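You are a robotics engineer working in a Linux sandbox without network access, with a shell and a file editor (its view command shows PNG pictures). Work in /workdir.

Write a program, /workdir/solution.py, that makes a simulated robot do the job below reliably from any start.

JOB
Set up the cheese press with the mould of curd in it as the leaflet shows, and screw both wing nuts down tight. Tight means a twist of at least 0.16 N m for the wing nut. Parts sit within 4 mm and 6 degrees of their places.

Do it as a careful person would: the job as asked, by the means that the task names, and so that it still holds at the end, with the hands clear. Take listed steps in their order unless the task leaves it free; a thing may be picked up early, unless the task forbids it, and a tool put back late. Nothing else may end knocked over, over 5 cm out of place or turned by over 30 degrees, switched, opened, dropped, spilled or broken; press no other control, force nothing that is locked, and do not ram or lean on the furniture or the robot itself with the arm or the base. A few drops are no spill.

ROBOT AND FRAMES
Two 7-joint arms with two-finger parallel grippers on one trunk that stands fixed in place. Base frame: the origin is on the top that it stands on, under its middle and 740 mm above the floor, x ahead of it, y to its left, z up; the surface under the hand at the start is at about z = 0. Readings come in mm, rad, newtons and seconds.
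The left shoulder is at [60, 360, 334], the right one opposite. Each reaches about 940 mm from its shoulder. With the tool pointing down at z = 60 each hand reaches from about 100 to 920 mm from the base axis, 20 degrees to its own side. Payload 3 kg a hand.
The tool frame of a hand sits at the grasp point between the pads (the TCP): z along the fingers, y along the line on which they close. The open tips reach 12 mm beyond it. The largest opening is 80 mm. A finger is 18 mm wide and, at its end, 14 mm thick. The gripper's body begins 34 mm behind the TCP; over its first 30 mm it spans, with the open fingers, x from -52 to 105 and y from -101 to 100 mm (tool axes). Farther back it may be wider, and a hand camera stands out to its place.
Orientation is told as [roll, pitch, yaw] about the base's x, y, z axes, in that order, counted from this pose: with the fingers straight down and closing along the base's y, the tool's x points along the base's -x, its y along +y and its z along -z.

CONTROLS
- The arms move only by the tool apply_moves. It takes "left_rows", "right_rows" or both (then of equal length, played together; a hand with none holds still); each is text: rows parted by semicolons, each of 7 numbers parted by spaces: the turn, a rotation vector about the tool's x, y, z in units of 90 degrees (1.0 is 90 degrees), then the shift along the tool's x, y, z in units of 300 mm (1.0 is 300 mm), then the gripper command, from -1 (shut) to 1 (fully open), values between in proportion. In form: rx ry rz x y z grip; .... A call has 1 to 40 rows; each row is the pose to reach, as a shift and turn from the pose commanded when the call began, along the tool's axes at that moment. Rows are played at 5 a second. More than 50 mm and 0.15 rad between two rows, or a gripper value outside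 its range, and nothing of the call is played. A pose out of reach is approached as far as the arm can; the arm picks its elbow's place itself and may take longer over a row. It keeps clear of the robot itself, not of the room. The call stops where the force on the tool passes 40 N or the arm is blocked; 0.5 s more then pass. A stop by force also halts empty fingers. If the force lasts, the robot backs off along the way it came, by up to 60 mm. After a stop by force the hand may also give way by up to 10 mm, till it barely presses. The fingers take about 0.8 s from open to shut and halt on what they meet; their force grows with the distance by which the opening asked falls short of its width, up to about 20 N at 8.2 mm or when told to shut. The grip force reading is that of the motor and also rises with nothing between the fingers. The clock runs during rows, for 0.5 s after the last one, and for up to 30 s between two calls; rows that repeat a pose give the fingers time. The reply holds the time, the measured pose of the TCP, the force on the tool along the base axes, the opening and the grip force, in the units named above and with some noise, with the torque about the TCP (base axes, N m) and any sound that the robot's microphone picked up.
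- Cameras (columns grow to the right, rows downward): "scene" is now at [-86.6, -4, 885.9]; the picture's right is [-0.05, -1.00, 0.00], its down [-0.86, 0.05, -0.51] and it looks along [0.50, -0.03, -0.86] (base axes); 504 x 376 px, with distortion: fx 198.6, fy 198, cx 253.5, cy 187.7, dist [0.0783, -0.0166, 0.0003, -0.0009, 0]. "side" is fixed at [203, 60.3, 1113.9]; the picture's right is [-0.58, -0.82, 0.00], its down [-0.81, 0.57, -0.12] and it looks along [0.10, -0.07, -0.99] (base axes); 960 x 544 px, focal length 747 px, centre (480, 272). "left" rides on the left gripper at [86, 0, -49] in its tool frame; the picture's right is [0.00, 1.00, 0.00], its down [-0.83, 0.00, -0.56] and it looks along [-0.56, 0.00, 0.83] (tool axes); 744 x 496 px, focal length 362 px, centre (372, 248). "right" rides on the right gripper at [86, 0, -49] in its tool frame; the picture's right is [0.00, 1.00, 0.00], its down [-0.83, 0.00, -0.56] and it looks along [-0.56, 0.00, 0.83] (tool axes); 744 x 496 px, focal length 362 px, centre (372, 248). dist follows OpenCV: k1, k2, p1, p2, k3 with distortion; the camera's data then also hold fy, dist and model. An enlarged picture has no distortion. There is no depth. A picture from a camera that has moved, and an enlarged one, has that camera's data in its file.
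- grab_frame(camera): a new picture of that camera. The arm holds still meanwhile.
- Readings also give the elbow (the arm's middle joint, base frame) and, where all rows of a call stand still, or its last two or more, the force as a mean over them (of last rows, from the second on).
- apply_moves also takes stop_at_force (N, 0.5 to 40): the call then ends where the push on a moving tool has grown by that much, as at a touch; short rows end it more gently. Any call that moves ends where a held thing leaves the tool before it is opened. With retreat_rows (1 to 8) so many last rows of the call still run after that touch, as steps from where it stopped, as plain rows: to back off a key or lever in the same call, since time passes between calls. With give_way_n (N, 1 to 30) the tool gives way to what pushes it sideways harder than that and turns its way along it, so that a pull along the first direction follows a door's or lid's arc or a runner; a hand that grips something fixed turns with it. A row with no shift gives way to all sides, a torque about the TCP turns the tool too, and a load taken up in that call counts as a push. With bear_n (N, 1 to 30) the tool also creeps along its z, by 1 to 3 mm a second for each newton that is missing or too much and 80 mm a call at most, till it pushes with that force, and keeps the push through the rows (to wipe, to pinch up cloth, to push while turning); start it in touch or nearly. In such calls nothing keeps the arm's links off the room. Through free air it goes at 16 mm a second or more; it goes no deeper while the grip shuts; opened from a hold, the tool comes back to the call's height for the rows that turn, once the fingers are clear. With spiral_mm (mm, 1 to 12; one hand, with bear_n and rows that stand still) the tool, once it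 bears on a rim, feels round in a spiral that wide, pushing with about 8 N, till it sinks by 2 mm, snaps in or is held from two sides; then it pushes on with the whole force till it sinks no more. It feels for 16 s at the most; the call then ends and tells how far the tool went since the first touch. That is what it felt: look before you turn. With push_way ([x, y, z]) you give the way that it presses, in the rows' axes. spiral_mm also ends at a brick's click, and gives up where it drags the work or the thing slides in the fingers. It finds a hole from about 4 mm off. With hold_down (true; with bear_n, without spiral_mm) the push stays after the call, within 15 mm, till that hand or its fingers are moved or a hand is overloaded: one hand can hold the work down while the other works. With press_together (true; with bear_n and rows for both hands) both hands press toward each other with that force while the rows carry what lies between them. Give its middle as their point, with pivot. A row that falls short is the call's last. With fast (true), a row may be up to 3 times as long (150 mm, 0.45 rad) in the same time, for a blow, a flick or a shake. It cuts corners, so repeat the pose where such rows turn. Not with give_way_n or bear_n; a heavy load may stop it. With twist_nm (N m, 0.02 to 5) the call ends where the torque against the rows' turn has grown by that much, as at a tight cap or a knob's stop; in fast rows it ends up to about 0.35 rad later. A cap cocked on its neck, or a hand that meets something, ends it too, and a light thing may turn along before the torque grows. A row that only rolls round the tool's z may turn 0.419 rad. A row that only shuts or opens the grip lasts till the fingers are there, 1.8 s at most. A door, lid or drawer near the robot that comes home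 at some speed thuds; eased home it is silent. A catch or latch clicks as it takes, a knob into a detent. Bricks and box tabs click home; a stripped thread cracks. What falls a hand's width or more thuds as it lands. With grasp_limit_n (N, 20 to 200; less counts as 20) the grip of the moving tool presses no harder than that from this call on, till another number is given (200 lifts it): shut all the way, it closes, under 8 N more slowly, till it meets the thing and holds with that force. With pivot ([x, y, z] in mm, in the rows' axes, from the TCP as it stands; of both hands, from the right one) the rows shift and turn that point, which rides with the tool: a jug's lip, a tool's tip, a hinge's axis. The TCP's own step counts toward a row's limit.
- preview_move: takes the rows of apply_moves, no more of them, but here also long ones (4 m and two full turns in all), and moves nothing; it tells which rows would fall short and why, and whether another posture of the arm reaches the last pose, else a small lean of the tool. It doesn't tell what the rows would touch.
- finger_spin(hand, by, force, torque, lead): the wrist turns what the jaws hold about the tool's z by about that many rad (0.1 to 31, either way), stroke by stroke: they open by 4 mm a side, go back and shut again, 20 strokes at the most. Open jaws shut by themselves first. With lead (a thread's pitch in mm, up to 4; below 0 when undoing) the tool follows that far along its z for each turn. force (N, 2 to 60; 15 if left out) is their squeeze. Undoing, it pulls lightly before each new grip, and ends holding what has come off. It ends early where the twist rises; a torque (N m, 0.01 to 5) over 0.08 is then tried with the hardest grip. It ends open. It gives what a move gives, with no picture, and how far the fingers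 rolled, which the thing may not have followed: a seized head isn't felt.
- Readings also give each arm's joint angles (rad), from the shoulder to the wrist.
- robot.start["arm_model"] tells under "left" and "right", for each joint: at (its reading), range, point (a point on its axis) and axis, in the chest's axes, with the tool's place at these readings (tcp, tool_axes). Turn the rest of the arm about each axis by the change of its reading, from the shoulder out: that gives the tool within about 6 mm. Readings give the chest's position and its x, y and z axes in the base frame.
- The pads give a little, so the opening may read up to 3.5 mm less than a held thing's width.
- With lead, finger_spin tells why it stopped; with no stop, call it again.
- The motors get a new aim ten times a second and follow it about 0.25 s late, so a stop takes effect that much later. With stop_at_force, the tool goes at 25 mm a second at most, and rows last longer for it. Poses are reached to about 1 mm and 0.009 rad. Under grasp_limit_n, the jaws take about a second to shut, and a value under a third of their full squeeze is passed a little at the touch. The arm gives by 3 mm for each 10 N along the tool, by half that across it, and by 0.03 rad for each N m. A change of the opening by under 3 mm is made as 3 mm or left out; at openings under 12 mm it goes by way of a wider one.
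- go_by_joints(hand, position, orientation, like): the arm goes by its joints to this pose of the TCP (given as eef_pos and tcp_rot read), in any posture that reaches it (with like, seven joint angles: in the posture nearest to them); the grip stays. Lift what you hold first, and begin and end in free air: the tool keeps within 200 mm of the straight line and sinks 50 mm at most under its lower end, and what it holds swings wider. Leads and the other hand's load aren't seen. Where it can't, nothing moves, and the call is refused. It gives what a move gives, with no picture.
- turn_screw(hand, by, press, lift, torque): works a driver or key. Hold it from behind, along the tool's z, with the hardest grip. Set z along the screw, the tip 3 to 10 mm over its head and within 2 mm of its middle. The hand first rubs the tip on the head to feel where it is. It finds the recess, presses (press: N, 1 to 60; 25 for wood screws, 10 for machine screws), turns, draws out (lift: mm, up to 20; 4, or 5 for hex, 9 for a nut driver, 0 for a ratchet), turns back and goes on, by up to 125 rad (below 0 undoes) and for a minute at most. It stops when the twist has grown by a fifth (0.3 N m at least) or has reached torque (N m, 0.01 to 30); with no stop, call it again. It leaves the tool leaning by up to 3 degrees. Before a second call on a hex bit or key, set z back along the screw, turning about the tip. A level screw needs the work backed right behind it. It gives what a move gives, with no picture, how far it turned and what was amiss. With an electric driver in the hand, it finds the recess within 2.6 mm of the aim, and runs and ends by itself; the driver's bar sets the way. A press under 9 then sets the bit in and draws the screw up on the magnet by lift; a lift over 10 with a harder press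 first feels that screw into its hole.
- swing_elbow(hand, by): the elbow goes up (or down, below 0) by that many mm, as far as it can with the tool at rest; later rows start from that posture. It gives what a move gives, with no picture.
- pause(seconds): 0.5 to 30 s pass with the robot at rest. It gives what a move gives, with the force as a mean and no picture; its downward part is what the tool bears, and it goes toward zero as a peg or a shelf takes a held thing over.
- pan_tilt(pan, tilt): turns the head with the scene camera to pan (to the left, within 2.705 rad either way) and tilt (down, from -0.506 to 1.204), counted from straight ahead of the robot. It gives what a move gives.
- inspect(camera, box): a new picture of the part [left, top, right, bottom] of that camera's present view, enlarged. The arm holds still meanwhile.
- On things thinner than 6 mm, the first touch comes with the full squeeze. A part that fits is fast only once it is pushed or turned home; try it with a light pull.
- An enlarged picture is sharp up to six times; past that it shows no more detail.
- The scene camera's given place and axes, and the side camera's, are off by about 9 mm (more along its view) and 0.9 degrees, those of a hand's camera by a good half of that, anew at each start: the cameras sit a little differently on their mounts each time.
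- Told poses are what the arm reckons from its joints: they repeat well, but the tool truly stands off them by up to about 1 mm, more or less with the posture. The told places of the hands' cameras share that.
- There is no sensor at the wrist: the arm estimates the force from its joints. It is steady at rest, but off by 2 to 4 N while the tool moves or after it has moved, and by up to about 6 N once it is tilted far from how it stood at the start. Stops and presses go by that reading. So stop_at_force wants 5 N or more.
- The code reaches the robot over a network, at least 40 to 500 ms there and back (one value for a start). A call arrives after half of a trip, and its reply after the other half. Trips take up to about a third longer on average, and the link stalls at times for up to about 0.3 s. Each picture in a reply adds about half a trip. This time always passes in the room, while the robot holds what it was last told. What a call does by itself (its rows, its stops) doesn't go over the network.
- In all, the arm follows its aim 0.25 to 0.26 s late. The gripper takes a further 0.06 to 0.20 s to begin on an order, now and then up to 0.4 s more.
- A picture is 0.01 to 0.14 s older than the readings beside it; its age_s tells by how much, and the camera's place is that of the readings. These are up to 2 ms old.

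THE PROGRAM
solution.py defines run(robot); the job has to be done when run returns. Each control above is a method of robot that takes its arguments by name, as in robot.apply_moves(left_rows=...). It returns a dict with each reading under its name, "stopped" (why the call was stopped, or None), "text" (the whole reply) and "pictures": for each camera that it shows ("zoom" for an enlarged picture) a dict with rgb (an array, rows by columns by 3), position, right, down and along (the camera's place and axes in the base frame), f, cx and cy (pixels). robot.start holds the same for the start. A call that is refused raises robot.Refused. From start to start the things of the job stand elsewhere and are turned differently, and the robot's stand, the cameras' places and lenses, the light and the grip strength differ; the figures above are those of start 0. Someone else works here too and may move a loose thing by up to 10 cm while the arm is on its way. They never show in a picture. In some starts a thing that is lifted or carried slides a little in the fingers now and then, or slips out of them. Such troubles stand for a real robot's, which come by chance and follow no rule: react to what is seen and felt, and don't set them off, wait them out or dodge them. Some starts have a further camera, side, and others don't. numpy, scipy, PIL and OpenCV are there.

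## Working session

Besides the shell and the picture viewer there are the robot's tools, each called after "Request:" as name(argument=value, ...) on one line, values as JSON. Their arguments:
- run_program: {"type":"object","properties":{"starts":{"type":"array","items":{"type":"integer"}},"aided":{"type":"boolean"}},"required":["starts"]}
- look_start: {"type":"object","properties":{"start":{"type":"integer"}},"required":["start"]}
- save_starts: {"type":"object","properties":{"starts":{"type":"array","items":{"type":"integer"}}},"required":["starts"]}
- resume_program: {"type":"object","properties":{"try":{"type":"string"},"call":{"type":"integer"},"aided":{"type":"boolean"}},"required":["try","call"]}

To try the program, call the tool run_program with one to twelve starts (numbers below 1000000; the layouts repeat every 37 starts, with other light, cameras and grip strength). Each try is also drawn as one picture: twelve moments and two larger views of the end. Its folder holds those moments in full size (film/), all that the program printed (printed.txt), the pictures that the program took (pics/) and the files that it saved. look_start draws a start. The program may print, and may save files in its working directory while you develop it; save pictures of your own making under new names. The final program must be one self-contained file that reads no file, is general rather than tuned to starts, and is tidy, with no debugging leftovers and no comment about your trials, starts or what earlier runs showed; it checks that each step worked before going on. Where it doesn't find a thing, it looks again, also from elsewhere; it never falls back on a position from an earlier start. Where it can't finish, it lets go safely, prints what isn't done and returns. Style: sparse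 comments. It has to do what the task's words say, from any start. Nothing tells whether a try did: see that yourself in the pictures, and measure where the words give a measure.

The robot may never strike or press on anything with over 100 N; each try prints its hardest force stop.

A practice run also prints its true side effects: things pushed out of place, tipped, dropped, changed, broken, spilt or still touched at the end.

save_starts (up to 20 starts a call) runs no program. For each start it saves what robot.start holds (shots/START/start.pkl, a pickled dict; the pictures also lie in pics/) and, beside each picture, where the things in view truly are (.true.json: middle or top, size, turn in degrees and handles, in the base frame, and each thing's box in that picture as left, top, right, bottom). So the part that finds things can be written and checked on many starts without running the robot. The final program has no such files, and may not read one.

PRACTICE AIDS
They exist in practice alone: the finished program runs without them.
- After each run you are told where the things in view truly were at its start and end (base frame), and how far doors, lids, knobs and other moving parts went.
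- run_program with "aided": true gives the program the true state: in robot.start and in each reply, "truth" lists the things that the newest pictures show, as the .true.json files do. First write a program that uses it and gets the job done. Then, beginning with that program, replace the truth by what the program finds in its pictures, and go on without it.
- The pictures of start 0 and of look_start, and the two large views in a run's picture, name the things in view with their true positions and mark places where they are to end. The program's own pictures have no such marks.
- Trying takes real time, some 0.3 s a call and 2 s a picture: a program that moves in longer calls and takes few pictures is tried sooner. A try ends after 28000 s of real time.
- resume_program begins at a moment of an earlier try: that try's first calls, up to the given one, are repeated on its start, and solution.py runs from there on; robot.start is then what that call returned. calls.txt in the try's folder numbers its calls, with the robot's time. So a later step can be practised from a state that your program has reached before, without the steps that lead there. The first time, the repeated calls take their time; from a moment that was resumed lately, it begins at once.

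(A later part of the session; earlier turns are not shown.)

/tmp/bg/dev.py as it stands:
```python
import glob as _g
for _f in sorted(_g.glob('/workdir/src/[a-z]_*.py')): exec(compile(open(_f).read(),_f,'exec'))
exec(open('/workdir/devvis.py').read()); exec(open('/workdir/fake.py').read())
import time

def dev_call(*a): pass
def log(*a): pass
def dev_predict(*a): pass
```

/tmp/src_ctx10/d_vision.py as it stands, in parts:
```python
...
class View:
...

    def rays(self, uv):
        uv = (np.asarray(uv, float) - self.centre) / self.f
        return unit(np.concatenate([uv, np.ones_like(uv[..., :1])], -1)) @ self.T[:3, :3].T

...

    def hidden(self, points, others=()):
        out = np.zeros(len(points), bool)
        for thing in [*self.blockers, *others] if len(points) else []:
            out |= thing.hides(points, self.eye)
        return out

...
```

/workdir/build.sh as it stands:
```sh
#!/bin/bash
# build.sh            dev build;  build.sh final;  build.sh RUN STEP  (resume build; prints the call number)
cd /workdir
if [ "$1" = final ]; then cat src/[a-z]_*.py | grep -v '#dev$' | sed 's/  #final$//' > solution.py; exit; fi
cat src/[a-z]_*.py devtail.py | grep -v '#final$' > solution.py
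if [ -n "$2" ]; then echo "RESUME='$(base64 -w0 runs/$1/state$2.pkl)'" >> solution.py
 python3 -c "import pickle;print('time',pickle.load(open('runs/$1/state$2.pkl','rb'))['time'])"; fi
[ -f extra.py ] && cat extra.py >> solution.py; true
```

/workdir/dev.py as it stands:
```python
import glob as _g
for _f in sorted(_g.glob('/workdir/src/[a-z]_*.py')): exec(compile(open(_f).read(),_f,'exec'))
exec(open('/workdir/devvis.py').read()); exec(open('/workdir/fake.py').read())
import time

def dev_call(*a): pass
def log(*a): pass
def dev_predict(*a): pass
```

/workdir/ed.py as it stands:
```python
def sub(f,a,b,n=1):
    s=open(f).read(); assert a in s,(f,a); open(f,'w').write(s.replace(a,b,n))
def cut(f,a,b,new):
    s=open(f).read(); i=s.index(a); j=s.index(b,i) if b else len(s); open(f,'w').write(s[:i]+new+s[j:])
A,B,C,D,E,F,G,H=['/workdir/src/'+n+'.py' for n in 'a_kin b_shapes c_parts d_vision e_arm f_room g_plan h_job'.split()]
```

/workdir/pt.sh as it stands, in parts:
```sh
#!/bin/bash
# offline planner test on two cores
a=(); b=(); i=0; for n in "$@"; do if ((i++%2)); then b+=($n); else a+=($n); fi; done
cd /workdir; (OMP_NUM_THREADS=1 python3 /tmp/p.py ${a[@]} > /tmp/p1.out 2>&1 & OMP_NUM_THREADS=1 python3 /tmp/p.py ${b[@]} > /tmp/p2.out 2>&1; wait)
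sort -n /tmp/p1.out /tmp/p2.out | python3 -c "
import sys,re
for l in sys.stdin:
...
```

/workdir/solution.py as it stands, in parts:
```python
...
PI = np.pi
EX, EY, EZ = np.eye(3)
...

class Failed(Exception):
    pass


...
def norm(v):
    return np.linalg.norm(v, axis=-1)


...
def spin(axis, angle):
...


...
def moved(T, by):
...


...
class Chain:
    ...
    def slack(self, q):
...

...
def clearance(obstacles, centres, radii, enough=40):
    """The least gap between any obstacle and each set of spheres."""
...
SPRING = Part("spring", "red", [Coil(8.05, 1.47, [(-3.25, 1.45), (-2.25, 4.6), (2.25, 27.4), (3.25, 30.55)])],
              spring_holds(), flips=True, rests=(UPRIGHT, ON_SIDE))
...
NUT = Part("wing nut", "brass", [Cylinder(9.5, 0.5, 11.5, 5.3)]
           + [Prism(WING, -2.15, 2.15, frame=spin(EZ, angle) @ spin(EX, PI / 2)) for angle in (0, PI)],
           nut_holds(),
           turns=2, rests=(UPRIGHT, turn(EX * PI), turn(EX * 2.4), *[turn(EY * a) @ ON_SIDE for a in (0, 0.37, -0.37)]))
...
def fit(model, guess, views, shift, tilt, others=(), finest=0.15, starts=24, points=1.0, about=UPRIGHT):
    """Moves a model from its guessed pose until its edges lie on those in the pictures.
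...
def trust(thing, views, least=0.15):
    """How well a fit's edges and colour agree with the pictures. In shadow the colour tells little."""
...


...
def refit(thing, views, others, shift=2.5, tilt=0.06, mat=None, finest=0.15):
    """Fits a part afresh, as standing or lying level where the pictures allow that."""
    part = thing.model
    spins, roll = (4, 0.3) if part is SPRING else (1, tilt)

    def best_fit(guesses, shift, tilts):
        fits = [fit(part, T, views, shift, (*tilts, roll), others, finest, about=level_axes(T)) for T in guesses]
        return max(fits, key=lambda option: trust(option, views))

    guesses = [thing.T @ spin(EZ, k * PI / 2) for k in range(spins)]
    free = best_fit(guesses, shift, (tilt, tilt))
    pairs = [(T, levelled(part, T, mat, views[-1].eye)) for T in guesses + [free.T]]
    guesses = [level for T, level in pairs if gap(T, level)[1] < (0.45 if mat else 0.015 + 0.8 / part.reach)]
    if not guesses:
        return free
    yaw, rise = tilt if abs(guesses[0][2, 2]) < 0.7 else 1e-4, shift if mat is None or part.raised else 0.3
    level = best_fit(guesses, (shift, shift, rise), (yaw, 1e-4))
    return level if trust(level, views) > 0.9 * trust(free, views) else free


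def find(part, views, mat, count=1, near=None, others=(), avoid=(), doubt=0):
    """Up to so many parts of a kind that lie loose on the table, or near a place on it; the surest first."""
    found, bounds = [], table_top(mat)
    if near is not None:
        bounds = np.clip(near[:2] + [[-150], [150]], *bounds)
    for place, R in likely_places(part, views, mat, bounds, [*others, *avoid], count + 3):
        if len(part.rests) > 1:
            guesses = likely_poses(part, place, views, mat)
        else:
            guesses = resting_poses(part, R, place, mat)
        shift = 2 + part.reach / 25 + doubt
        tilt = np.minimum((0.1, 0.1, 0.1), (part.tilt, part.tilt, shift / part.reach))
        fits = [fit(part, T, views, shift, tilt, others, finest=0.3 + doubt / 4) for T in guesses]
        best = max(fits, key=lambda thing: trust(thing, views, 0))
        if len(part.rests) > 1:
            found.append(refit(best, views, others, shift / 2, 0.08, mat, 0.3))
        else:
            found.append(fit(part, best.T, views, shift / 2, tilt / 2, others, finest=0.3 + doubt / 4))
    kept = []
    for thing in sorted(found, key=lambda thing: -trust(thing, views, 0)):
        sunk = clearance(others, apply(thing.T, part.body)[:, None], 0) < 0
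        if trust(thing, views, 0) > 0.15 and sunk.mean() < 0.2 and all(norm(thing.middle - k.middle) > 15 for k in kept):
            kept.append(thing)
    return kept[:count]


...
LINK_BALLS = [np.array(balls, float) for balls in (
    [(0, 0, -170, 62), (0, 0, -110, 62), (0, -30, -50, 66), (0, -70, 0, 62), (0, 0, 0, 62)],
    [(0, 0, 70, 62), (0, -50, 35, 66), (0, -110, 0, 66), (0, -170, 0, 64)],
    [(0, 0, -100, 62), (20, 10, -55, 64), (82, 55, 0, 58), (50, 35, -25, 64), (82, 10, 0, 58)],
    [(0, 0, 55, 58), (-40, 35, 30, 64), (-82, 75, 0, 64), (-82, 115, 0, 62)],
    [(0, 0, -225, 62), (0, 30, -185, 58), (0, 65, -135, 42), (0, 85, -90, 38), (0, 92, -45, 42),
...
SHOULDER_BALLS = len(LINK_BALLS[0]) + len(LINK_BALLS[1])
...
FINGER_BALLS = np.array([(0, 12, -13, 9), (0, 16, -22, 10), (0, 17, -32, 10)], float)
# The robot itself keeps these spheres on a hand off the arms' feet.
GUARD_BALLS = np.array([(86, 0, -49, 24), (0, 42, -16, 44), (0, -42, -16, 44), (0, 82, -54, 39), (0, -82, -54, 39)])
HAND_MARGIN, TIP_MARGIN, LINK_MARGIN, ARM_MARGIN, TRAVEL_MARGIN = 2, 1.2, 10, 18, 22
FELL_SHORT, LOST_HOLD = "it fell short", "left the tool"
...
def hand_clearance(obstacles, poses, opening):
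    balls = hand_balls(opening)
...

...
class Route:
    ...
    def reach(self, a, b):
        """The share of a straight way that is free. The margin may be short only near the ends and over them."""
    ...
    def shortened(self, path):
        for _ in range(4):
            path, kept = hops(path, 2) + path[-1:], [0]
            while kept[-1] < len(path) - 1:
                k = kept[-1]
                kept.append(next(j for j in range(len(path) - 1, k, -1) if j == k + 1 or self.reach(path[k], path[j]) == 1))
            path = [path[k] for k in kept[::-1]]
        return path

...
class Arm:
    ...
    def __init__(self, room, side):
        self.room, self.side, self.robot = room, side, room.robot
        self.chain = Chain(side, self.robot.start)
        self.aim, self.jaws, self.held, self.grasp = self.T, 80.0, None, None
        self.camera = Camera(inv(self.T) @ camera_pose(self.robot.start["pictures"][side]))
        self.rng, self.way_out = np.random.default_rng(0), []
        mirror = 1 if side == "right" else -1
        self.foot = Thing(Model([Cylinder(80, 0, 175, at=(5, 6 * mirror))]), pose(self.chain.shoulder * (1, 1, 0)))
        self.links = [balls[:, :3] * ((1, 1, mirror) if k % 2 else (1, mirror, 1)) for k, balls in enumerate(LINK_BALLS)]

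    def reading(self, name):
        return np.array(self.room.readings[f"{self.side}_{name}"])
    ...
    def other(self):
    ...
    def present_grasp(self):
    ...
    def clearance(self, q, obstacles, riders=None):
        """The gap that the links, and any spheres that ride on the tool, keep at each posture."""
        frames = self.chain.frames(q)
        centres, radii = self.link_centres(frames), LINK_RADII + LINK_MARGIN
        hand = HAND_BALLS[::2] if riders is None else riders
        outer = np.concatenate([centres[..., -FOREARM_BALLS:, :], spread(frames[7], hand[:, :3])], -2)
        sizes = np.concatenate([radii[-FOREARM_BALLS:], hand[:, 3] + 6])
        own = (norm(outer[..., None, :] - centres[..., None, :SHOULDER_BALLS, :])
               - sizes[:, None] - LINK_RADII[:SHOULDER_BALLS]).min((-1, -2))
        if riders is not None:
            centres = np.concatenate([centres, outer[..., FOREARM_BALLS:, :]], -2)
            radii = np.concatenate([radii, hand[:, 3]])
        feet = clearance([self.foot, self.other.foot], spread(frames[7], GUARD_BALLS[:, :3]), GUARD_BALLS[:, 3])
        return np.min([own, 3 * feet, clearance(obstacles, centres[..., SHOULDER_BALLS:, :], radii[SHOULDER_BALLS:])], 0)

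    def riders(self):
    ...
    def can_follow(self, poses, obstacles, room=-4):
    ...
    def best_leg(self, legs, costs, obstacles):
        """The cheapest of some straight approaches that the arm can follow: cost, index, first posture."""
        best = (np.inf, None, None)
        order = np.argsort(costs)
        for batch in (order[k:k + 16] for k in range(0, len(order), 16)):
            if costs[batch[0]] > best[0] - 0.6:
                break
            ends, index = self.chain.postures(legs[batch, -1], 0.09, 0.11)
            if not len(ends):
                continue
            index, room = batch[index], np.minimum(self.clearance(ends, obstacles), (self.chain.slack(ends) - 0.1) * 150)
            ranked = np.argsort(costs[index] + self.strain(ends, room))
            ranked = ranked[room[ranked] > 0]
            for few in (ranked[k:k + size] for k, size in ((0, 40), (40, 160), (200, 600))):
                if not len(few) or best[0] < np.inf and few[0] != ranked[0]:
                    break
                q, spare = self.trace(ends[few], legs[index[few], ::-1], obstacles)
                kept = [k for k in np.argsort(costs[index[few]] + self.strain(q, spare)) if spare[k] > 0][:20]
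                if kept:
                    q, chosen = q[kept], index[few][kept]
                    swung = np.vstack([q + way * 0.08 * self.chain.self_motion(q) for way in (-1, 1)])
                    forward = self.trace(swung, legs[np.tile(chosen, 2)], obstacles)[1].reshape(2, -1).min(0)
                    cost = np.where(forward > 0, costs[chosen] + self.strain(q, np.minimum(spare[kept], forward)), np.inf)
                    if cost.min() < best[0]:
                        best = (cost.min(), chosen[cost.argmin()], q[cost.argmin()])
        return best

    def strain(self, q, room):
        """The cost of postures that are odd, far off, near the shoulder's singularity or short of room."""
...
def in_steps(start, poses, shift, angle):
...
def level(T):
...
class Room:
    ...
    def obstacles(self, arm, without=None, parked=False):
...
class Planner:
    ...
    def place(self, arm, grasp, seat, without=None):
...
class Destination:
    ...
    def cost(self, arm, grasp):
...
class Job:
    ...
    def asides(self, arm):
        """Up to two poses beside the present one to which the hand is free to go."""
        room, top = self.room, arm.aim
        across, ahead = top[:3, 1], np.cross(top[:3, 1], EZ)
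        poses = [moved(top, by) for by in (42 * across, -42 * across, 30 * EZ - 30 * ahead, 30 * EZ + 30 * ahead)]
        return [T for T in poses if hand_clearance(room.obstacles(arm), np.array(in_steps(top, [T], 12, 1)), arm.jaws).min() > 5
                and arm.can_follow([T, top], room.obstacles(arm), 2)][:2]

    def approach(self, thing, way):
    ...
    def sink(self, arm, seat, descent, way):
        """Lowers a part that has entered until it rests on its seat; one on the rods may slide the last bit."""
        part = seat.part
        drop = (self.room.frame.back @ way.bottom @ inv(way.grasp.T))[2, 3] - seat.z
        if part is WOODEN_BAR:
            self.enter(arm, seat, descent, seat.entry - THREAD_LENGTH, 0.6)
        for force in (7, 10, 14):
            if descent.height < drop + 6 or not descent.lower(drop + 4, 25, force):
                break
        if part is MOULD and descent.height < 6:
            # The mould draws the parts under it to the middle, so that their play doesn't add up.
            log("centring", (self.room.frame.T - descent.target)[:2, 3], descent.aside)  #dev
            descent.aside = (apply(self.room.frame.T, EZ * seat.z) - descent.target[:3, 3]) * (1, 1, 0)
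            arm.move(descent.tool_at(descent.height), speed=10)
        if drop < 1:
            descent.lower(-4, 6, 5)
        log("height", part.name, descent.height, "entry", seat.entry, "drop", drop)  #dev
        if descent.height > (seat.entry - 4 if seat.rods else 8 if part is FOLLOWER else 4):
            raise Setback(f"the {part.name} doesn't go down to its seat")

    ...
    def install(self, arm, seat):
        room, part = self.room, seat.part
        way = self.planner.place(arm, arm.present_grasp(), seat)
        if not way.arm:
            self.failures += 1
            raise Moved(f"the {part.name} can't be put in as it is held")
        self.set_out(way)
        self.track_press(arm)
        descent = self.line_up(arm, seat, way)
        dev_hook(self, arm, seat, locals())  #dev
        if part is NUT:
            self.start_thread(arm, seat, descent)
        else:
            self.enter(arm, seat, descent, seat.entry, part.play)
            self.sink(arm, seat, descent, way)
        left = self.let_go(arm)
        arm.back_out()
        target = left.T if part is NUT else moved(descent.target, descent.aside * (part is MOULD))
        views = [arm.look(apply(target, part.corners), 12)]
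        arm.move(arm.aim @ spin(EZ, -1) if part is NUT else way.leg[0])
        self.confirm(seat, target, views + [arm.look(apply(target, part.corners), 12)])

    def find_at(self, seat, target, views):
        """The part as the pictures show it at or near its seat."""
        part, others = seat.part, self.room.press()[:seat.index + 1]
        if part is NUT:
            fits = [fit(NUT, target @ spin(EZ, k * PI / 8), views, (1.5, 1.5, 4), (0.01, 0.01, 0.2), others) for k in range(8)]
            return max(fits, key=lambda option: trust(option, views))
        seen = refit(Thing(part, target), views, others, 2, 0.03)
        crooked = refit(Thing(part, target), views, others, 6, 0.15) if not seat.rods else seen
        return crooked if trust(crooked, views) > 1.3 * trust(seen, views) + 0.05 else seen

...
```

```bash
cd /workdir; cat > /tmp/e10.py <<'EOF'
import sys; sys.path.insert(0,'/workdir')
from ed import *
sub(E,'''# The robot itself keeps these spheres on a hand off the arms' feet.
GUARD_BALLS = np.array([(86, 0, -49, 24), (0, 42, -16, 44), (0, -42, -16, 44), (0, 82, -54, 39), (0, -82, -54, 39)])
''','''# The robot itself keeps these spheres on a hand off the arms' feet, so a third of the usual margins will do for them.
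GUARD_BALLS = np.array([(86, 0, -49, 24), (-40, 0, -40, 38),
                        (0, 42, -16, 44), (0, -42, -16, 44), (0, 82, -54, 39), (0, -82, -54, 39)])
''')
sub(D,'''    return level if trust(level, views) > 0.9 * trust(free, views) else free
''','''    # A coil looks much the same one turn higher up, but it can't float.
    floats = part is SPRING and mat and 2.5 < free.middle[2] - level.middle[2] < 8
    return level if trust(level, views) > (0.7 if floats else 0.9) * trust(free, views) else free
''')
sub(D,'''        if trust(thing, views, 0) > 0.15 and sunk.mean() < 0.2 and all(norm(thing.middle - k.middle) > 15 for k in kept):
''','''        new = all(norm(thing.middle - other.middle) > 15 for other in kept)
        if new and trust(thing, views, 0) > 0.15 and sunk.mean() < 0.2:
''')
sub(E,'''                k = kept[-1]
                kept.append(next(j for j in range(len(path) - 1, k, -1) if j == k + 1 or self.reach(path[k], path[j]) == 1))
''','''                k = kept[-1]
                skips = (j for j in range(len(path) - 1, k + 1, -1) if self.reach(path[k], path[j]) == 1)
                kept.append(next(skips, k + 1))
''')
sub(E,'''        self.links = [balls[:, :3] * ((1, 1, mirror) if k % 2 else (1, mirror, 1)) for k, balls in enumerate(LINK_BALLS)]
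''','''        self.links = [balls[:, :3] * ((1, 1, mirror) if k % 2 else (1, mirror, 1))
                      for k, balls in enumerate(LINK_BALLS)]
''')
sub(E,'''        return np.min([own, 3 * feet, clearance(obstacles, centres[..., SHOULDER_BALLS:, :], radii[SHOULDER_BALLS:])], 0)
''','''        things = clearance(obstacles, centres[..., SHOULDER_BALLS:, :], radii[SHOULDER_BALLS:])
        return np.min([own, 3 * feet, things], 0)
''')
sub(E,'''            index, room = batch[index], np.minimum(self.clearance(ends, obstacles), (self.chain.slack(ends) - 0.1) * 150)
''','''            index = batch[index]
            room = np.minimum(self.clearance(ends, obstacles), (self.chain.slack(ends) - 0.1) * 150)
''')
sub(E,'''                    cost = np.where(forward > 0, costs[chosen] + self.strain(q, np.minimum(spare[kept], forward)), np.inf)
''','''                    cost = costs[chosen] + self.strain(q, np.minimum(spare[kept], forward))
                    cost[forward <= 0] = np.inf
''')
sub(H,'''        poses = [moved(top, by) for by in (42 * across, -42 * across, 30 * EZ - 30 * ahead, 30 * EZ + 30 * ahead)]
        return [T for T in poses if hand_clearance(room.obstacles(arm), np.array(in_steps(top, [T], 12, 1)), arm.jaws).min() > 5
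                and arm.can_follow([T, top], room.obstacles(arm), 2)][:2]
''','''        poses = [moved(top, by) for by in (42 * across, -42 * across, 30 * EZ - 30 * ahead, 30 * EZ + 30 * ahead)]
        return [T for T in poses if hand_clearance(obstacles, np.array(in_steps(top, [T], 12, 1)), arm.jaws).min() > 5
                and arm.can_follow([T, top], obstacles, 2)][:2]
''')
sub(H,'''        room, top = self.room, arm.aim
        across''','''        obstacles, top = self.room.obstacles(arm), arm.aim
        across''')
sub(H,'''            fits = [fit(NUT, target @ spin(EZ, k * PI / 8), views, (1.5, 1.5, 4), (0.01, 0.01, 0.2), others) for k in range(8)]
''','''            fits = [fit(NUT, target @ spin(EZ, k * PI / 8), views, (1.5, 1.5, 4), (0.01, 0.01, 0.2), others)
                    for k in range(8)]
''')
EOF
python3 /tmp/e10.py; ./build.sh final; awk 'length>120{print FILENAME": "FNR": "length}' solution.py; python3 -m py_compile solution.py; cat > /tmp/lint.py <<'EOF'
import ast,re,builtins,collections
src=open('/workdir/solution.py').read(); t=ast.parse(src)
words=collections.Counter(re.findall(r'[A-Za-z_]\w*',src))
defs=set()
for n in ast.walk(t):
    if isinstance(n,(ast.FunctionDef,ast.ClassDef)): defs.add(n.name)
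    if isinstance(n,ast.Name) and isinstance(n.ctx,ast.Store): defs.add(n.id)
    if isinstance(n,ast.Attribute) and isinstance(n.ctx,ast.Store): defs.add(n.attr)
    if isinstance(n,ast.alias): defs.add(n.asname or n.name)
    if isinstance(n,ast.arg): defs.add(n.arg)
    if isinstance(n,ast.ExceptHandler) and n.name: defs.add(n.name)
print('once:',[d for d in defs if words[d]==1])
print('undefined:',{n.id for n in ast.walk(t) if isinstance(n,ast.Name) and n.id not in defs and not hasattr(builtins,n.id)})
for f in ast.walk(t):
    if isinstance(f,ast.FunctionDef):
        st={n.id for n in ast.walk(f) if isinstance(n,ast.Name) and isinstance(n.ctx,ast.Store)}|{a.arg for a in f.args.args}
        ld={n.id for n in ast.walk(f) if isinstance(n,ast.Name) and isinstance(n.ctx,ast.Load)}
        u=st-ld-{'_','self'}
        if u: print('unused in',f.name,u)
attrs_st={n.attr for n in ast.walk(t) if isinstance(n,ast.Attribute) and isinstance(n.ctx,ast.Store)}
attrs_ld={n.attr for n in ast.walk(t) if isinstance(n,ast.Attribute) and isinstance(n.ctx,ast.Load)}
print('attrs never read',attrs_st-attrs_ld)
EOF
python3 /tmp/lint.py; grep -n "dev\|log(\|open(" solution.py; ./build.sh; time ./pt.sh 29 30 23 26 32 33 16 31
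```

```text
once: ['dijkstra', 'least_squares', 'at_height']
undefined: set()
unused in own_edges {'eye'}
unused in install {'room'}
attrs never read set()
622:    red, green, blue = np.moveaxis(np.log(rgb + np.float32(4)), -1, 0)
16  wing l0.4p-80~90 l1.1p70~23 r0.4p0>0.5 [44s] | wing l1.1p0~90 l1.3p70~23 r0.4p0>0.7 [24s] 103 103
23  wash r2.8p15>1.0d8 34
26  wing l1.3p-40~11 l1.4p0>0.6 [15s] 47 47
29  spri l2.6p53>0.5 33
30  spri r2.5p53>0.6 | wash r2.5p0>0.8d8 | wing r1.3p0~90 l1.1p70~23 l0.5p0>0.4 [36s] 74 74
31  wing l0.4p-80~90 l1.6p70~23 l0.5p0>1.4 [27s] 59 59
32  wing r1.0p0~90 r1.2p70~23 l0.7p0>1.5 [41s] 76 76
33   35
real	4m7.597s
user	7m34.404s
sys	0m2.718s
```

```bash
cd /workdir; grep -n "dijkstra\|least_squares\|at_height\|\.rays(\|\.room\b.*unused" src/* devtail.py dev.py fake.py q.py /tmp/p.py | cut -c1-140; grep -n "floats\|(-40, 0, -40" src/*
```

```text
src/a_kin.py:12:from scipy.optimize import least_squares
src/a_kin.py:13:from scipy.sparse.csgraph import dijkstra
src/d_vision.py:83:    def at_height(self, uv, z):
src/d_vision.py:84:        d = self.rays(uv)
src/d_vision.py:399:    floats = part is SPRING and mat and 2.5 < free.middle[2] - level.middle[2] < 8
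src/d_vision.py:400:    return level if trust(level, views) > (0.7 if floats else 0.9) * trust(free, views) else free
src/e_arm.py:30:GUARD_BALLS = np.array([(86, 0, -49, 24), (-40, 0, -40, 38),
```

```bash
cd /workdir; cat > /tmp/e11.py <<'EOF'
import sys; sys.path.insert(0,'/workdir')
from ed import *
sub(A,'from scipy.optimize import least_squares\nfrom scipy.sparse.csgraph import dijkstra\n','')
cut(D,'    def rays(self, uv):','    def hidden(self','')
sub(H,'        room, part = self.room, seat.part\n        way = self.planner.place(arm, arm.present_grasp(), seat)','        part = seat.part\n        way = self.planner.place(arm, arm.present_grasp(), seat)')
sub(A,'class Failed(Exception):\n    pass\n','class Failed(Exception):\n    """The job can\'t be finished."""\n')
EOF
python3 /tmp/e11.py; sed -n 72,88p src/d_vision.py; ./build.sh final; python3 /tmp/lint.py; ./build.sh; python3 -c "
import importlib.util,sys
s=importlib.util.spec_from_file_location('s','/workdir/solution.py'); m=importlib.util.module_from_spec(s); s.loader.exec_module(m); print('ok')"; ls extra.py 2>&1; df -h /workdir | tail -1
```

```text
        P = (points - self.eye) @ self.T[:3, :3]
        depth = np.maximum(P[..., 2], 1e-3)
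        return P[..., :2] * self.f / depth[..., None] + self.centre, depth

    def shows(self, uv, border=2):
        return ((uv >= border) & (uv <= self.size - 1 - border)).all(-1)

    def hidden(self, points, others=()):
        out = np.zeros(len(points), bool)
        for thing in [*self.blockers, *others] if len(points) else []:
            out |= thing.hides(points, self.eye)
        return out

    def smooth(self, blur):
        level = int(max(round(2 * np.log2(blur / 0.7)), 0))
        if level not in self.cache:
            self.cache[level] = cv2.GaussianBlur(self.rgb.astype(np.float32), (0, 0), 0.7 * 2 ** (level / 2))
once: []
undefined: set()
unused in own_edges {'eye'}
attrs never read set()
ok
ls: cannot access 'extra.py': No such file or directory
/dev/vda        252G  8.0G   74G  10% /
```

Request:
run_program(starts=[222,223,224,225,226,227,228,229])

```text
start 222: the program ran to its end; ended at 1655 s after 1102 calls; force stops 0; side effects: none; picture: runs/049_start222/film.png
truly, at the start (base frame, mm): cheese press frame middle [318.0, 40.0, 135.0], turned -90.0 degrees; whey dish middle [305.0, 325.0, 24.0], turned -90.0 degrees; drain plate middle [462.0, 325.0, 23.0], turned -90.0 degrees; mould of curd middle [472.0, -225.0, 55.0], turned -90.0 degrees; round follower middle [285.0, -220.0, 26.0], turned -90.0 degrees; pusher block middle [442.0, -374.0, 40.0], turned 29.0 degrees; wooden press bar middle [380.0, 208.0, 31.0], turned 0.0 degrees; metal top bar middle [380.0, -128.0, 26.0], turned 0.0 degrees; thick washer middle [260.0, -320.0, 24.0], turned -90.0 degrees; thick washer middle [366.0, -320.0, 24.0], turned -90.0 degrees; pressure spring middle [194.0, 180.0, 16.0], turned -24.0 degrees; thick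 washer middle [313.0, -320.0, 24.0], turned -90.0 degrees; thick washer middle [419.0, -320.0, 24.0], turned -90.0 degrees; pressure spring middle [336.0, 449.0, 28.0], turned -32.0 degrees; wing nut middle [420.0, 427.0, 24.0], turned -90.0 degrees; wing nut middle [490.0, 427.0, 24.0], turned -90.0 degrees
truly, at the end (base frame, mm): cheese press frame middle [317.0, 41.0, 135.0], turned -91.0 degrees; whey dish middle [317.0, 40.0, 55.0], turned 149.0 degrees; drain plate middle [317.0, 42.0, 59.0], turned -60.0 degrees; mould of curd middle [318.0, 42.0, 98.0], turned -76.0 degrees; round follower middle [318.0, 42.0, 125.0], turned -136.0 degrees; pusher block middle [318.0, 42.0, 148.0], turned 168.0 degrees; wooden press bar middle [318.0, 41.0, 185.0], turned -91.0 degrees; metal top bar middle [317.0, 40.0, 237.0], turned 89.0 degrees; thick washer middle [317.0, -54.0, 244.0], turned -10.0 degrees; thick washer middle [316.0, -54.0, 197.0], turned -135.0 degrees; pressure spring middle [317.0, 135.0, 217.0], turned 10.0 degrees; thick washer middle [319.0, 135.0, 244.0], turned -149.0 degrees; thick washer middle [318.0, 136.0, 197.0], turned -122.0 degrees; pressure spring middle [317.0, -54.0, 217.0], turned -78.0 degrees; wing nut middle [318.0, 136.0, 262.0], turned -106.0 degrees; wing nut middle [316.0, -54.0, 262.0], turned -76.0 degrees
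The press is set up and tight.

start 223: the program ran to its end; ended at 1669 s after 1082 calls; force stops 0; side effects: none; picture: runs/049_start223/film.png
truly, at the start (base frame, mm): cheese press frame middle [318.0, 53.0, 135.0], turned 1.0 degrees; whey dish middle [305.0, 325.0, 24.0], turned -90.0 degrees; drain plate middle [462.0, 325.0, 23.0], turned -90.0 degrees; mould of curd middle [472.0, -225.0, 55.0], turned -90.0 degrees; round follower middle [187.0, -173.0, 20.0], turned -143.0 degrees; pusher block middle [313.0, -232.0, 40.0], turned 168.0 degrees; wooden press bar middle [380.0, 208.0, 31.0], turned 0.0 degrees; metal top bar middle [380.0, -128.0, 26.0], turned 0.0 degrees; thick washer middle [260.0, -320.0, 24.0], turned -90.0 degrees; thick washer middle [366.0, -320.0, 24.0], turned -90.0 degrees; pressure spring middle [197.0, 439.0, 10.0], turned -94.0 degrees; thick washer middle [313.0, -320.0, 24.0], turned -90.0 degrees; thick washer middle [419.0, -320.0, 24.0], turned -90.0 degrees; pressure spring middle [325.0, 430.0, 28.0], turned -90.0 degrees; wing nut middle [401.0, 458.0, 22.0], turned -88.0 degrees; wing nut middle [490.0, 427.0, 24.0], turned -90.0 degrees
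truly, at the end (base frame, mm): cheese press frame middle [318.0, 52.0, 135.0], turned 1.0 degrees; whey dish middle [318.0, 51.0, 55.0], turned -76.0 degrees; drain plate middle [318.0, 51.0, 59.0], turned -106.0 degrees; mould of curd middle [318.0, 52.0, 98.0], turned -89.0 degrees; round follower middle [318.0, 52.0, 125.0], turned -170.0 degrees; pusher block middle [318.0, 52.0, 148.0], turned 134.0 degrees; wooden press bar middle [319.0, 52.0, 185.0], turned 1.0 degrees; metal top bar middle [318.0, 53.0, 237.0], turned 1.0 degrees; thick washer middle [224.0, 51.0, 244.0], turned -88.0 degrees; thick washer middle [414.0, 53.0, 244.0], turned -133.0 degrees; pressure spring middle [223.0, 52.0, 217.0], turned -133.0 degrees; thick washer middle [413.0, 53.0, 197.0], turned -112.0 degrees; thick washer middle [223.0, 51.0, 197.0], turned -119.0 degrees; pressure spring middle [413.0, 53.0, 217.0], turned 64.0 degrees; wing nut middle [223.0, 51.0, 262.0], turned -48.0 degrees; wing nut middle [413.0, 53.0, 262.0], turned -60.0 degrees
The press is set up and tight.

start 224: the program ran to its end; ended at 1754 s after 1073 calls; force stops 0; side effects: none; picture: runs/049_start224/film.png
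truly, at the start (base frame, mm): cheese press frame middle [313.0, 67.0, 135.0], turned -5.0 degrees; whey dish middle [305.0, 325.0, 24.0], turned -90.0 degrees; drain plate middle [462.0, 325.0, 23.0], turned -90.0 degrees; mould of curd middle [472.0, -225.0, 55.0], turned -90.0 degrees; round follower middle [184.0, -147.0, 20.0], turned 74.0 degrees; pusher block middle [359.0, -265.0, 40.0], turned -28.0 degrees; wooden press bar middle [380.0, 208.0, 31.0], turned 0.0 degrees; metal top bar middle [380.0, -128.0, 26.0], turned 0.0 degrees; thick washer middle [260.0, -320.0, 24.0], turned -90.0 degrees; thick washer middle [366.0, -320.0, 24.0], turned -90.0 degrees; pressure spring middle [286.0, 455.0, 28.0], turned 77.0 degrees; thick washer middle [313.0, -320.0, 24.0], turned -90.0 degrees; thick washer middle [419.0, -320.0, 24.0], turned -90.0 degrees; pressure spring middle [325.0, 430.0, 28.0], turned -90.0 degrees; wing nut middle [427.0, 470.0, 11.0], turned -81.0 degrees; wing nut middle [500.0, 475.0, 12.0], turned -16.0 degrees
truly, at the end (base frame, mm): cheese press frame middle [314.0, 68.0, 135.0], turned -4.0 degrees; whey dish middle [313.0, 67.0, 55.0], turned -79.0 degrees; drain plate middle [314.0, 68.0, 59.0], turned 86.0 degrees; mould of curd middle [314.0, 68.0, 98.0], turned -109.0 degrees; round follower middle [313.0, 67.0, 125.0], turned 102.0 degrees; pusher block middle [313.0, 67.0, 148.0], turned -82.0 degrees; wooden press bar middle [313.0, 68.0, 185.0], turned -4.0 degrees; metal top bar middle [313.0, 67.0, 237.0], turned -4.0 degrees; thick washer middle [219.0, 74.0, 244.0], turned -94.0 degrees; thick washer middle [408.0, 61.0, 197.0], turned 55.0 degrees; pressure spring middle [407.0, 60.0, 217.0], turned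 -118.0 degrees; thick washer middle [408.0, 60.0, 244.0], turned -154.0 degrees; thick washer middle [218.0, 75.0, 197.0], turned -156.0 degrees; pressure spring middle [218.0, 74.0, 217.0], turned -121.0 degrees; wing nut middle [408.0, 61.0, 262.0], turned 131.0 degrees; wing nut middle [219.0, 75.0, 261.0], turned 25.0 degrees
The press is set up and tight.

start 225: the program ran to its end; ended at 1874 s after 1071 calls; force stops 0; side effects: none; picture: runs/049_start225/film.png
truly, at the start (base frame, mm): cheese press frame middle [268.0, -10.0, 135.0], turned -90.0 degrees; whey dish middle [255.0, 275.0, 24.0], turned -90.0 degrees; drain plate middle [412.0, 275.0, 23.0], turned -90.0 degrees; mould of curd middle [422.0, -275.0, 55.0], turned -90.0 degrees; round follower middle [128.0, -217.0, 14.0], turned -75.0 degrees; pusher block middle [477.0, -417.0, 40.0], turned -179.0 degrees; wooden press bar middle [330.0, 158.0, 31.0], turned 0.0 degrees; metal top bar middle [330.0, -178.0, 26.0], turned 0.0 degrees; thick washer middle [210.0, -370.0, 24.0], turned -90.0 degrees; thick washer middle [316.0, -370.0, 24.0], turned -90.0 degrees; pressure spring middle [120.0, 105.0, 16.0], turned 19.0 degrees; thick washer middle [263.0, -370.0, 24.0], turned -90.0 degrees; thick washer middle [369.0, -370.0, 24.0], turned -90.0 degrees; pressure spring middle [310.0, 440.0, 10.0], turned -1.0 degrees; wing nut middle [350.0, 387.0, 22.0], turned 150.0 degrees; wing nut middle [440.0, 377.0, 24.0], turned -90.0 degrees
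truly, at the end (base frame, mm): cheese press frame middle [268.0, -10.0, 135.0], turned -90.0 degrees; whey dish middle [268.0, -9.0, 55.0], turned -31.0 degrees; drain plate middle [268.0, -9.0, 59.0], turned -45.0 degrees; mould of curd middle [268.0, -10.0, 98.0], turned -45.0 degrees; round follower middle [269.0, -10.0, 125.0], turned -165.0 degrees; pusher block middle [269.0, -9.0, 148.0], turned -17.0 degrees; wooden press bar middle [268.0, -10.0, 185.0], turned -90.0 degrees; metal top bar middle [268.0, -10.0, 237.0], turned -90.0 degrees; thick washer middle [268.0, -105.0, 244.0], turned -116.0 degrees; thick washer middle [268.0, -105.0, 197.0], turned -14.0 degrees; pressure spring middle [268.0, 84.0, 217.0], turned -141.0 degrees; thick washer middle [267.0, 85.0, 244.0], turned -120.0 degrees; thick washer middle [268.0, 85.0, 197.0], turned 0.0 degrees; pressure spring middle [267.0, -105.0, 217.0], turned 48.0 degrees; wing nut middle [268.0, -105.0, 262.0], turned -75.0 degrees; wing nut middle [268.0, 85.0, 262.0], turned -121.0 degrees
The press is set up and tight.

start 226: the program ran to its end; ended at 1494 s after 774 calls; force stops 0; side effects: none; picture: runs/049_start226/film.png
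truly, at the start (base frame, mm): cheese press frame middle [304.0, 72.0, 133.0], turned 178.0 degrees; whey dish middle [299.0, 328.0, 24.0], turned -90.0 degrees; drain plate middle [456.0, 327.0, 23.0], turned -90.0 degrees; mould of curd middle [464.0, -223.0, 55.0], turned -90.0 degrees; round follower middle [277.0, -217.0, 26.0], turned -90.0 degrees; pusher block middle [559.0, -355.0, 20.0], turned 92.0 degrees; wooden press bar middle [374.0, 211.0, 31.0], turned 0.0 degrees; metal top bar middle [373.0, -125.0, 26.0], turned 0.0 degrees; thick washer middle [252.0, -317.0, 24.0], turned -90.0 degrees; thick washer middle [358.0, -317.0, 24.0], turned -90.0 degrees; pressure spring middle [208.0, 462.0, 16.0], turned 69.0 degrees; thick washer middle [305.0, -317.0, 24.0], turned -90.0 degrees; thick washer middle [411.0, -318.0, 24.0], turned -90.0 degrees; pressure spring middle [315.0, 453.0, 28.0], turned 123.0 degrees; wing nut middle [415.0, 429.0, 24.0], turned -90.0 degrees; wing nut middle [494.0, 453.0, 22.0], turned -81.0 degrees
truly, at the end (base frame, mm): cheese press frame middle [304.0, 72.0, 133.0], turned 178.0 degrees; whey dish middle [306.0, 72.0, 53.0], turned -106.0 degrees; drain plate middle [305.0, 71.0, 57.0], turned -77.0 degrees; mould of curd middle [305.0, 71.0, 97.0], turned -122.0 degrees; round follower middle [304.0, 71.0, 123.0], turned -152.0 degrees; pusher block middle [924.0, -1.0, -162.0], turned -129.0 degrees; wooden press bar middle [374.0, 211.0, 31.0], turned 0.0 degrees; metal top bar middle [373.0, -125.0, 26.0], turned 0.0 degrees; thick washer middle [252.0, -317.0, 24.0], turned -90.0 degrees; thick washer middle [358.0, -317.0, 24.0], turned -90.0 degrees; pressure spring middle [208.0, 462.0, 16.0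], turned 69.0 degrees; thick washer middle [305.0, -317.0, 24.0], turned -90.0 degrees; thick washer middle [411.0, -318.0, 24.0], turned -90.0 degrees; pressure spring middle [315.0, 453.0, 28.0], turned 123.0 degrees; wing nut middle [415.0, 429.0, 24.0], turned -90.0 degrees; wing nut middle [494.0, 457.0, 21.0], turned -82.0 degrees
Stopped: the pusher isn't to be found.
Not done: put in the pusher, put in the wooden bar, put in the washer, put in the washer, put in the spring, put in the spring, put in the metal bar, put in the washer, put in the washer, put in the wing nut, put in the wing nut, tighten a wing nut, tighten a wing nut.

start 227: the program ran to its end; ended at 1763 s after 1151 calls; force stops 0; side effects: none; picture: runs/049_start227/film.png
truly, at the start (base frame, mm): cheese press frame middle [307.0, 1.0, 135.0], turned -11.0 degrees; whey dish middle [305.0, 325.0, 24.0], turned -90.0 degrees; drain plate middle [462.0, 325.0, 23.0], turned -90.0 degrees; mould of curd middle [527.0, -247.0, 55.0], turned 80.0 degrees; round follower middle [180.0, -175.0, 20.0], turned -178.0 degrees; pusher block middle [471.0, -418.0, 20.0], turned 3.0 degrees; wooden press bar middle [380.0, 208.0, 31.0], turned 0.0 degrees; metal top bar middle [380.0, -128.0, 26.0], turned 0.0 degrees; thick washer middle [260.0, -320.0, 24.0], turned -90.0 degrees; thick washer middle [366.0, -320.0, 24.0], turned -90.0 degrees; pressure spring middle [177.0, 228.0, 16.0], turned 88.0 degrees; thick washer middle [313.0, -320.0, 24.0], turned -90.0 degrees; thick washer middle [419.0, -320.0, 24.0], turned -90.0 degrees; pressure spring middle [376.0, 456.0, 28.0], turned -72.0 degrees; wing nut middle [420.0, 427.0, 24.0], turned -90.0 degrees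; wing nut middle [498.0, 460.0, 22.0], turned -145.0 degrees
truly, at the end (base frame, mm): cheese press frame middle [307.0, 1.0, 135.0], turned -12.0 degrees; whey dish middle [306.0, 2.0, 55.0], turned -86.0 degrees; drain plate middle [305.0, 2.0, 59.0], turned 126.0 degrees; mould of curd middle [304.0, 3.0, 98.0], turned 26.0 degrees; round follower middle [305.0, 3.0, 125.0], turned 142.0 degrees; pusher block middle [305.0, 3.0, 148.0], turned 1.0 degrees; wooden press bar middle [307.0, 1.0, 185.0], turned -11.0 degrees; metal top bar middle [306.0, 2.0, 237.0], turned -12.0 degrees; thick washer middle [399.0, -18.0, 244.0], turned -168.0 degrees; thick washer middle [400.0, -18.0, 197.0], turned -90.0 degrees; pressure spring middle [400.0, -18.0, 217.0], turned 91.0 degrees; thick washer middle [214.0, 20.0, 244.0], turned 136.0 degrees; thick washer middle [214.0, 20.0, 197.0], turned -117.0 degrees; pressure spring middle [215.0, 21.0, 217.0], turned -58.0 degrees; wing nut middle [214.0, 20.0, 261.0], turned -56.0 degrees; wing nut middle [400.0, -18.0, 262.0], turned 108.0 degrees
The press is set up and tight.

start 228: the program ran to its end; ended at 1885 s after 1207 calls; force stops 0; side effects: none; picture: runs/049_start228/film.png
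truly, at the start (base frame, mm): cheese press frame middle [318.0, 140.0, 135.0], turned -90.0 degrees; whey dish middle [194.0, 556.0, 20.0], turned -165.0 degrees; drain plate middle [462.0, 425.0, 23.0], turned -90.0 degrees; mould of curd middle [532.0, -131.0, 55.0], turned -150.0 degrees; round follower middle [179.0, -58.0, 14.0], turned 130.0 degrees; pusher block middle [566.0, -254.0, 20.0], turned -89.0 degrees; wooden press bar middle [380.0, 308.0, 31.0], turned 0.0 degrees; metal top bar middle [380.0, -28.0, 26.0], turned 0.0 degrees; thick washer middle [260.0, -220.0, 24.0], turned -90.0 degrees; thick washer middle [366.0, -220.0, 24.0], turned -90.0 degrees; pressure spring middle [193.0, 282.0, 10.0], turned -91.0 degrees; thick washer middle [313.0, -220.0, 24.0], turned -90.0 degrees; thick washer middle [419.0, -220.0, 24.0], turned -90.0 degrees; pressure spring middle [309.0, 587.0, 10.0], turned -1.0 degrees; wing nut middle [435.0, 549.0, 22.0], turned -67.0 degrees; wing nut middle [517.0, 551.0, 22.0], turned -100.0 degrees
truly, at the end (base frame, mm): cheese press frame middle [318.0, 141.0, 135.0], turned -90.0 degrees; whey dish middle [317.0, 141.0, 55.0], turned 24.0 degrees; drain plate middle [319.0, 141.0, 59.0], turned -150.0 degrees; mould of curd middle [318.0, 141.0, 98.0], turned -15.0 degrees; round follower middle [319.0, 140.0, 125.0], turned 120.0 degrees; pusher block middle [319.0, 140.0, 148.0], turned -79.0 degrees; wooden press bar middle [318.0, 141.0, 185.0], turned -90.0 degrees; metal top bar middle [317.0, 140.0, 237.0], turned 90.0 degrees; thick washer middle [318.0, 236.0, 244.0], turned -136.0 degrees; thick washer middle [318.0, 45.0, 197.0], turned -15.0 degrees; pressure spring middle [317.0, 46.0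, 217.0], turned 45.0 degrees; thick washer middle [318.0, 45.0, 244.0], turned 0.0 degrees; thick washer middle [317.0, 235.0, 197.0], turned 89.0 degrees; pressure spring middle [317.0, 236.0, 217.0], turned 147.0 degrees; wing nut middle [318.0, 236.0, 262.0], turned 90.0 degrees; wing nut middle [318.0, 46.0, 262.0], turned -75.0 degrees
The press is set up and tight.

start 229: the program ran to its end; ended at 2086 s after 1254 calls; force stops 0; side effects: none; picture: runs/049_start229/film.png
truly, at the start (base frame, mm): cheese press frame middle [260.0, 5.0, 135.0], turned -91.0 degrees; whey dish middle [251.0, 290.0, 24.0], turned -91.0 degrees; drain plate middle [408.0, 288.0, 23.0], turned -91.0 degrees; mould of curd middle [411.0, -262.0, 55.0], turned -91.0 degrees; round follower middle [224.0, -254.0, 26.0], turned -91.0 degrees; pusher block middle [340.0, -450.0, 20.0], turned -2.0 degrees; wooden press bar middle [324.0, 172.0, 31.0], turned -1.0 degrees; metal top bar middle [320.0, -164.0, 26.0], turned -1.0 degrees; thick washer middle [198.0, -354.0, 24.0], turned -91.0 degrees; thick washer middle [304.0, -355.0, 24.0], turned -91.0 degrees; pressure spring middle [119.0, 238.0, 16.0], turned -82.0 degrees; thick washer middle [251.0, -355.0, 24.0], turned -91.0 degrees; thick washer middle [357.0, -356.0, 24.0], turned -91.0 degrees; pressure spring middle [272.0, 395.0, 28.0], turned -91.0 degrees; wing nut middle [389.0, 397.0, 22.0], turned -157.0 degrees; wing nut middle [437.0, 390.0, 24.0], turned -91.0 degrees
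truly, at the end (base frame, mm): cheese press frame middle [260.0, 5.0, 135.0], turned -91.0 degrees; whey dish middle [259.0, 5.0, 55.0], turned -35.0 degrees; drain plate middle [260.0, 5.0, 59.0], turned 164.0 degrees; mould of curd middle [261.0, 5.0, 98.0], turned -136.0 degrees; round follower middle [260.0, 5.0, 125.0], turned -108.0 degrees; pusher block middle [260.0, 5.0, 148.0], turned -5.0 degrees; wooden press bar middle [260.0, 5.0, 185.0], turned -91.0 degrees; metal top bar middle [259.0, 6.0, 237.0], turned -91.0 degrees; thick washer middle [259.0, -90.0, 244.0], turned -128.0 degrees; thick washer middle [261.0, 100.0, 244.0], turned -122.0 degrees; pressure spring middle [259.0, -89.0, 217.0], turned -46.0 degrees; thick washer middle [262.0, 101.0, 197.0], turned -158.0 degrees; thick washer middle [258.0, -90.0, 197.0], turned -114.0 degrees; pressure spring middle [261.0, 101.0, 217.0], turned -38.0 degrees; wing nut middle [259.0, -90.0, 262.0], turned 121.0 degrees; wing nut middle [261.0, 100.0, 262.0], turned -121.0 degrees
The press is set up and tight.
```

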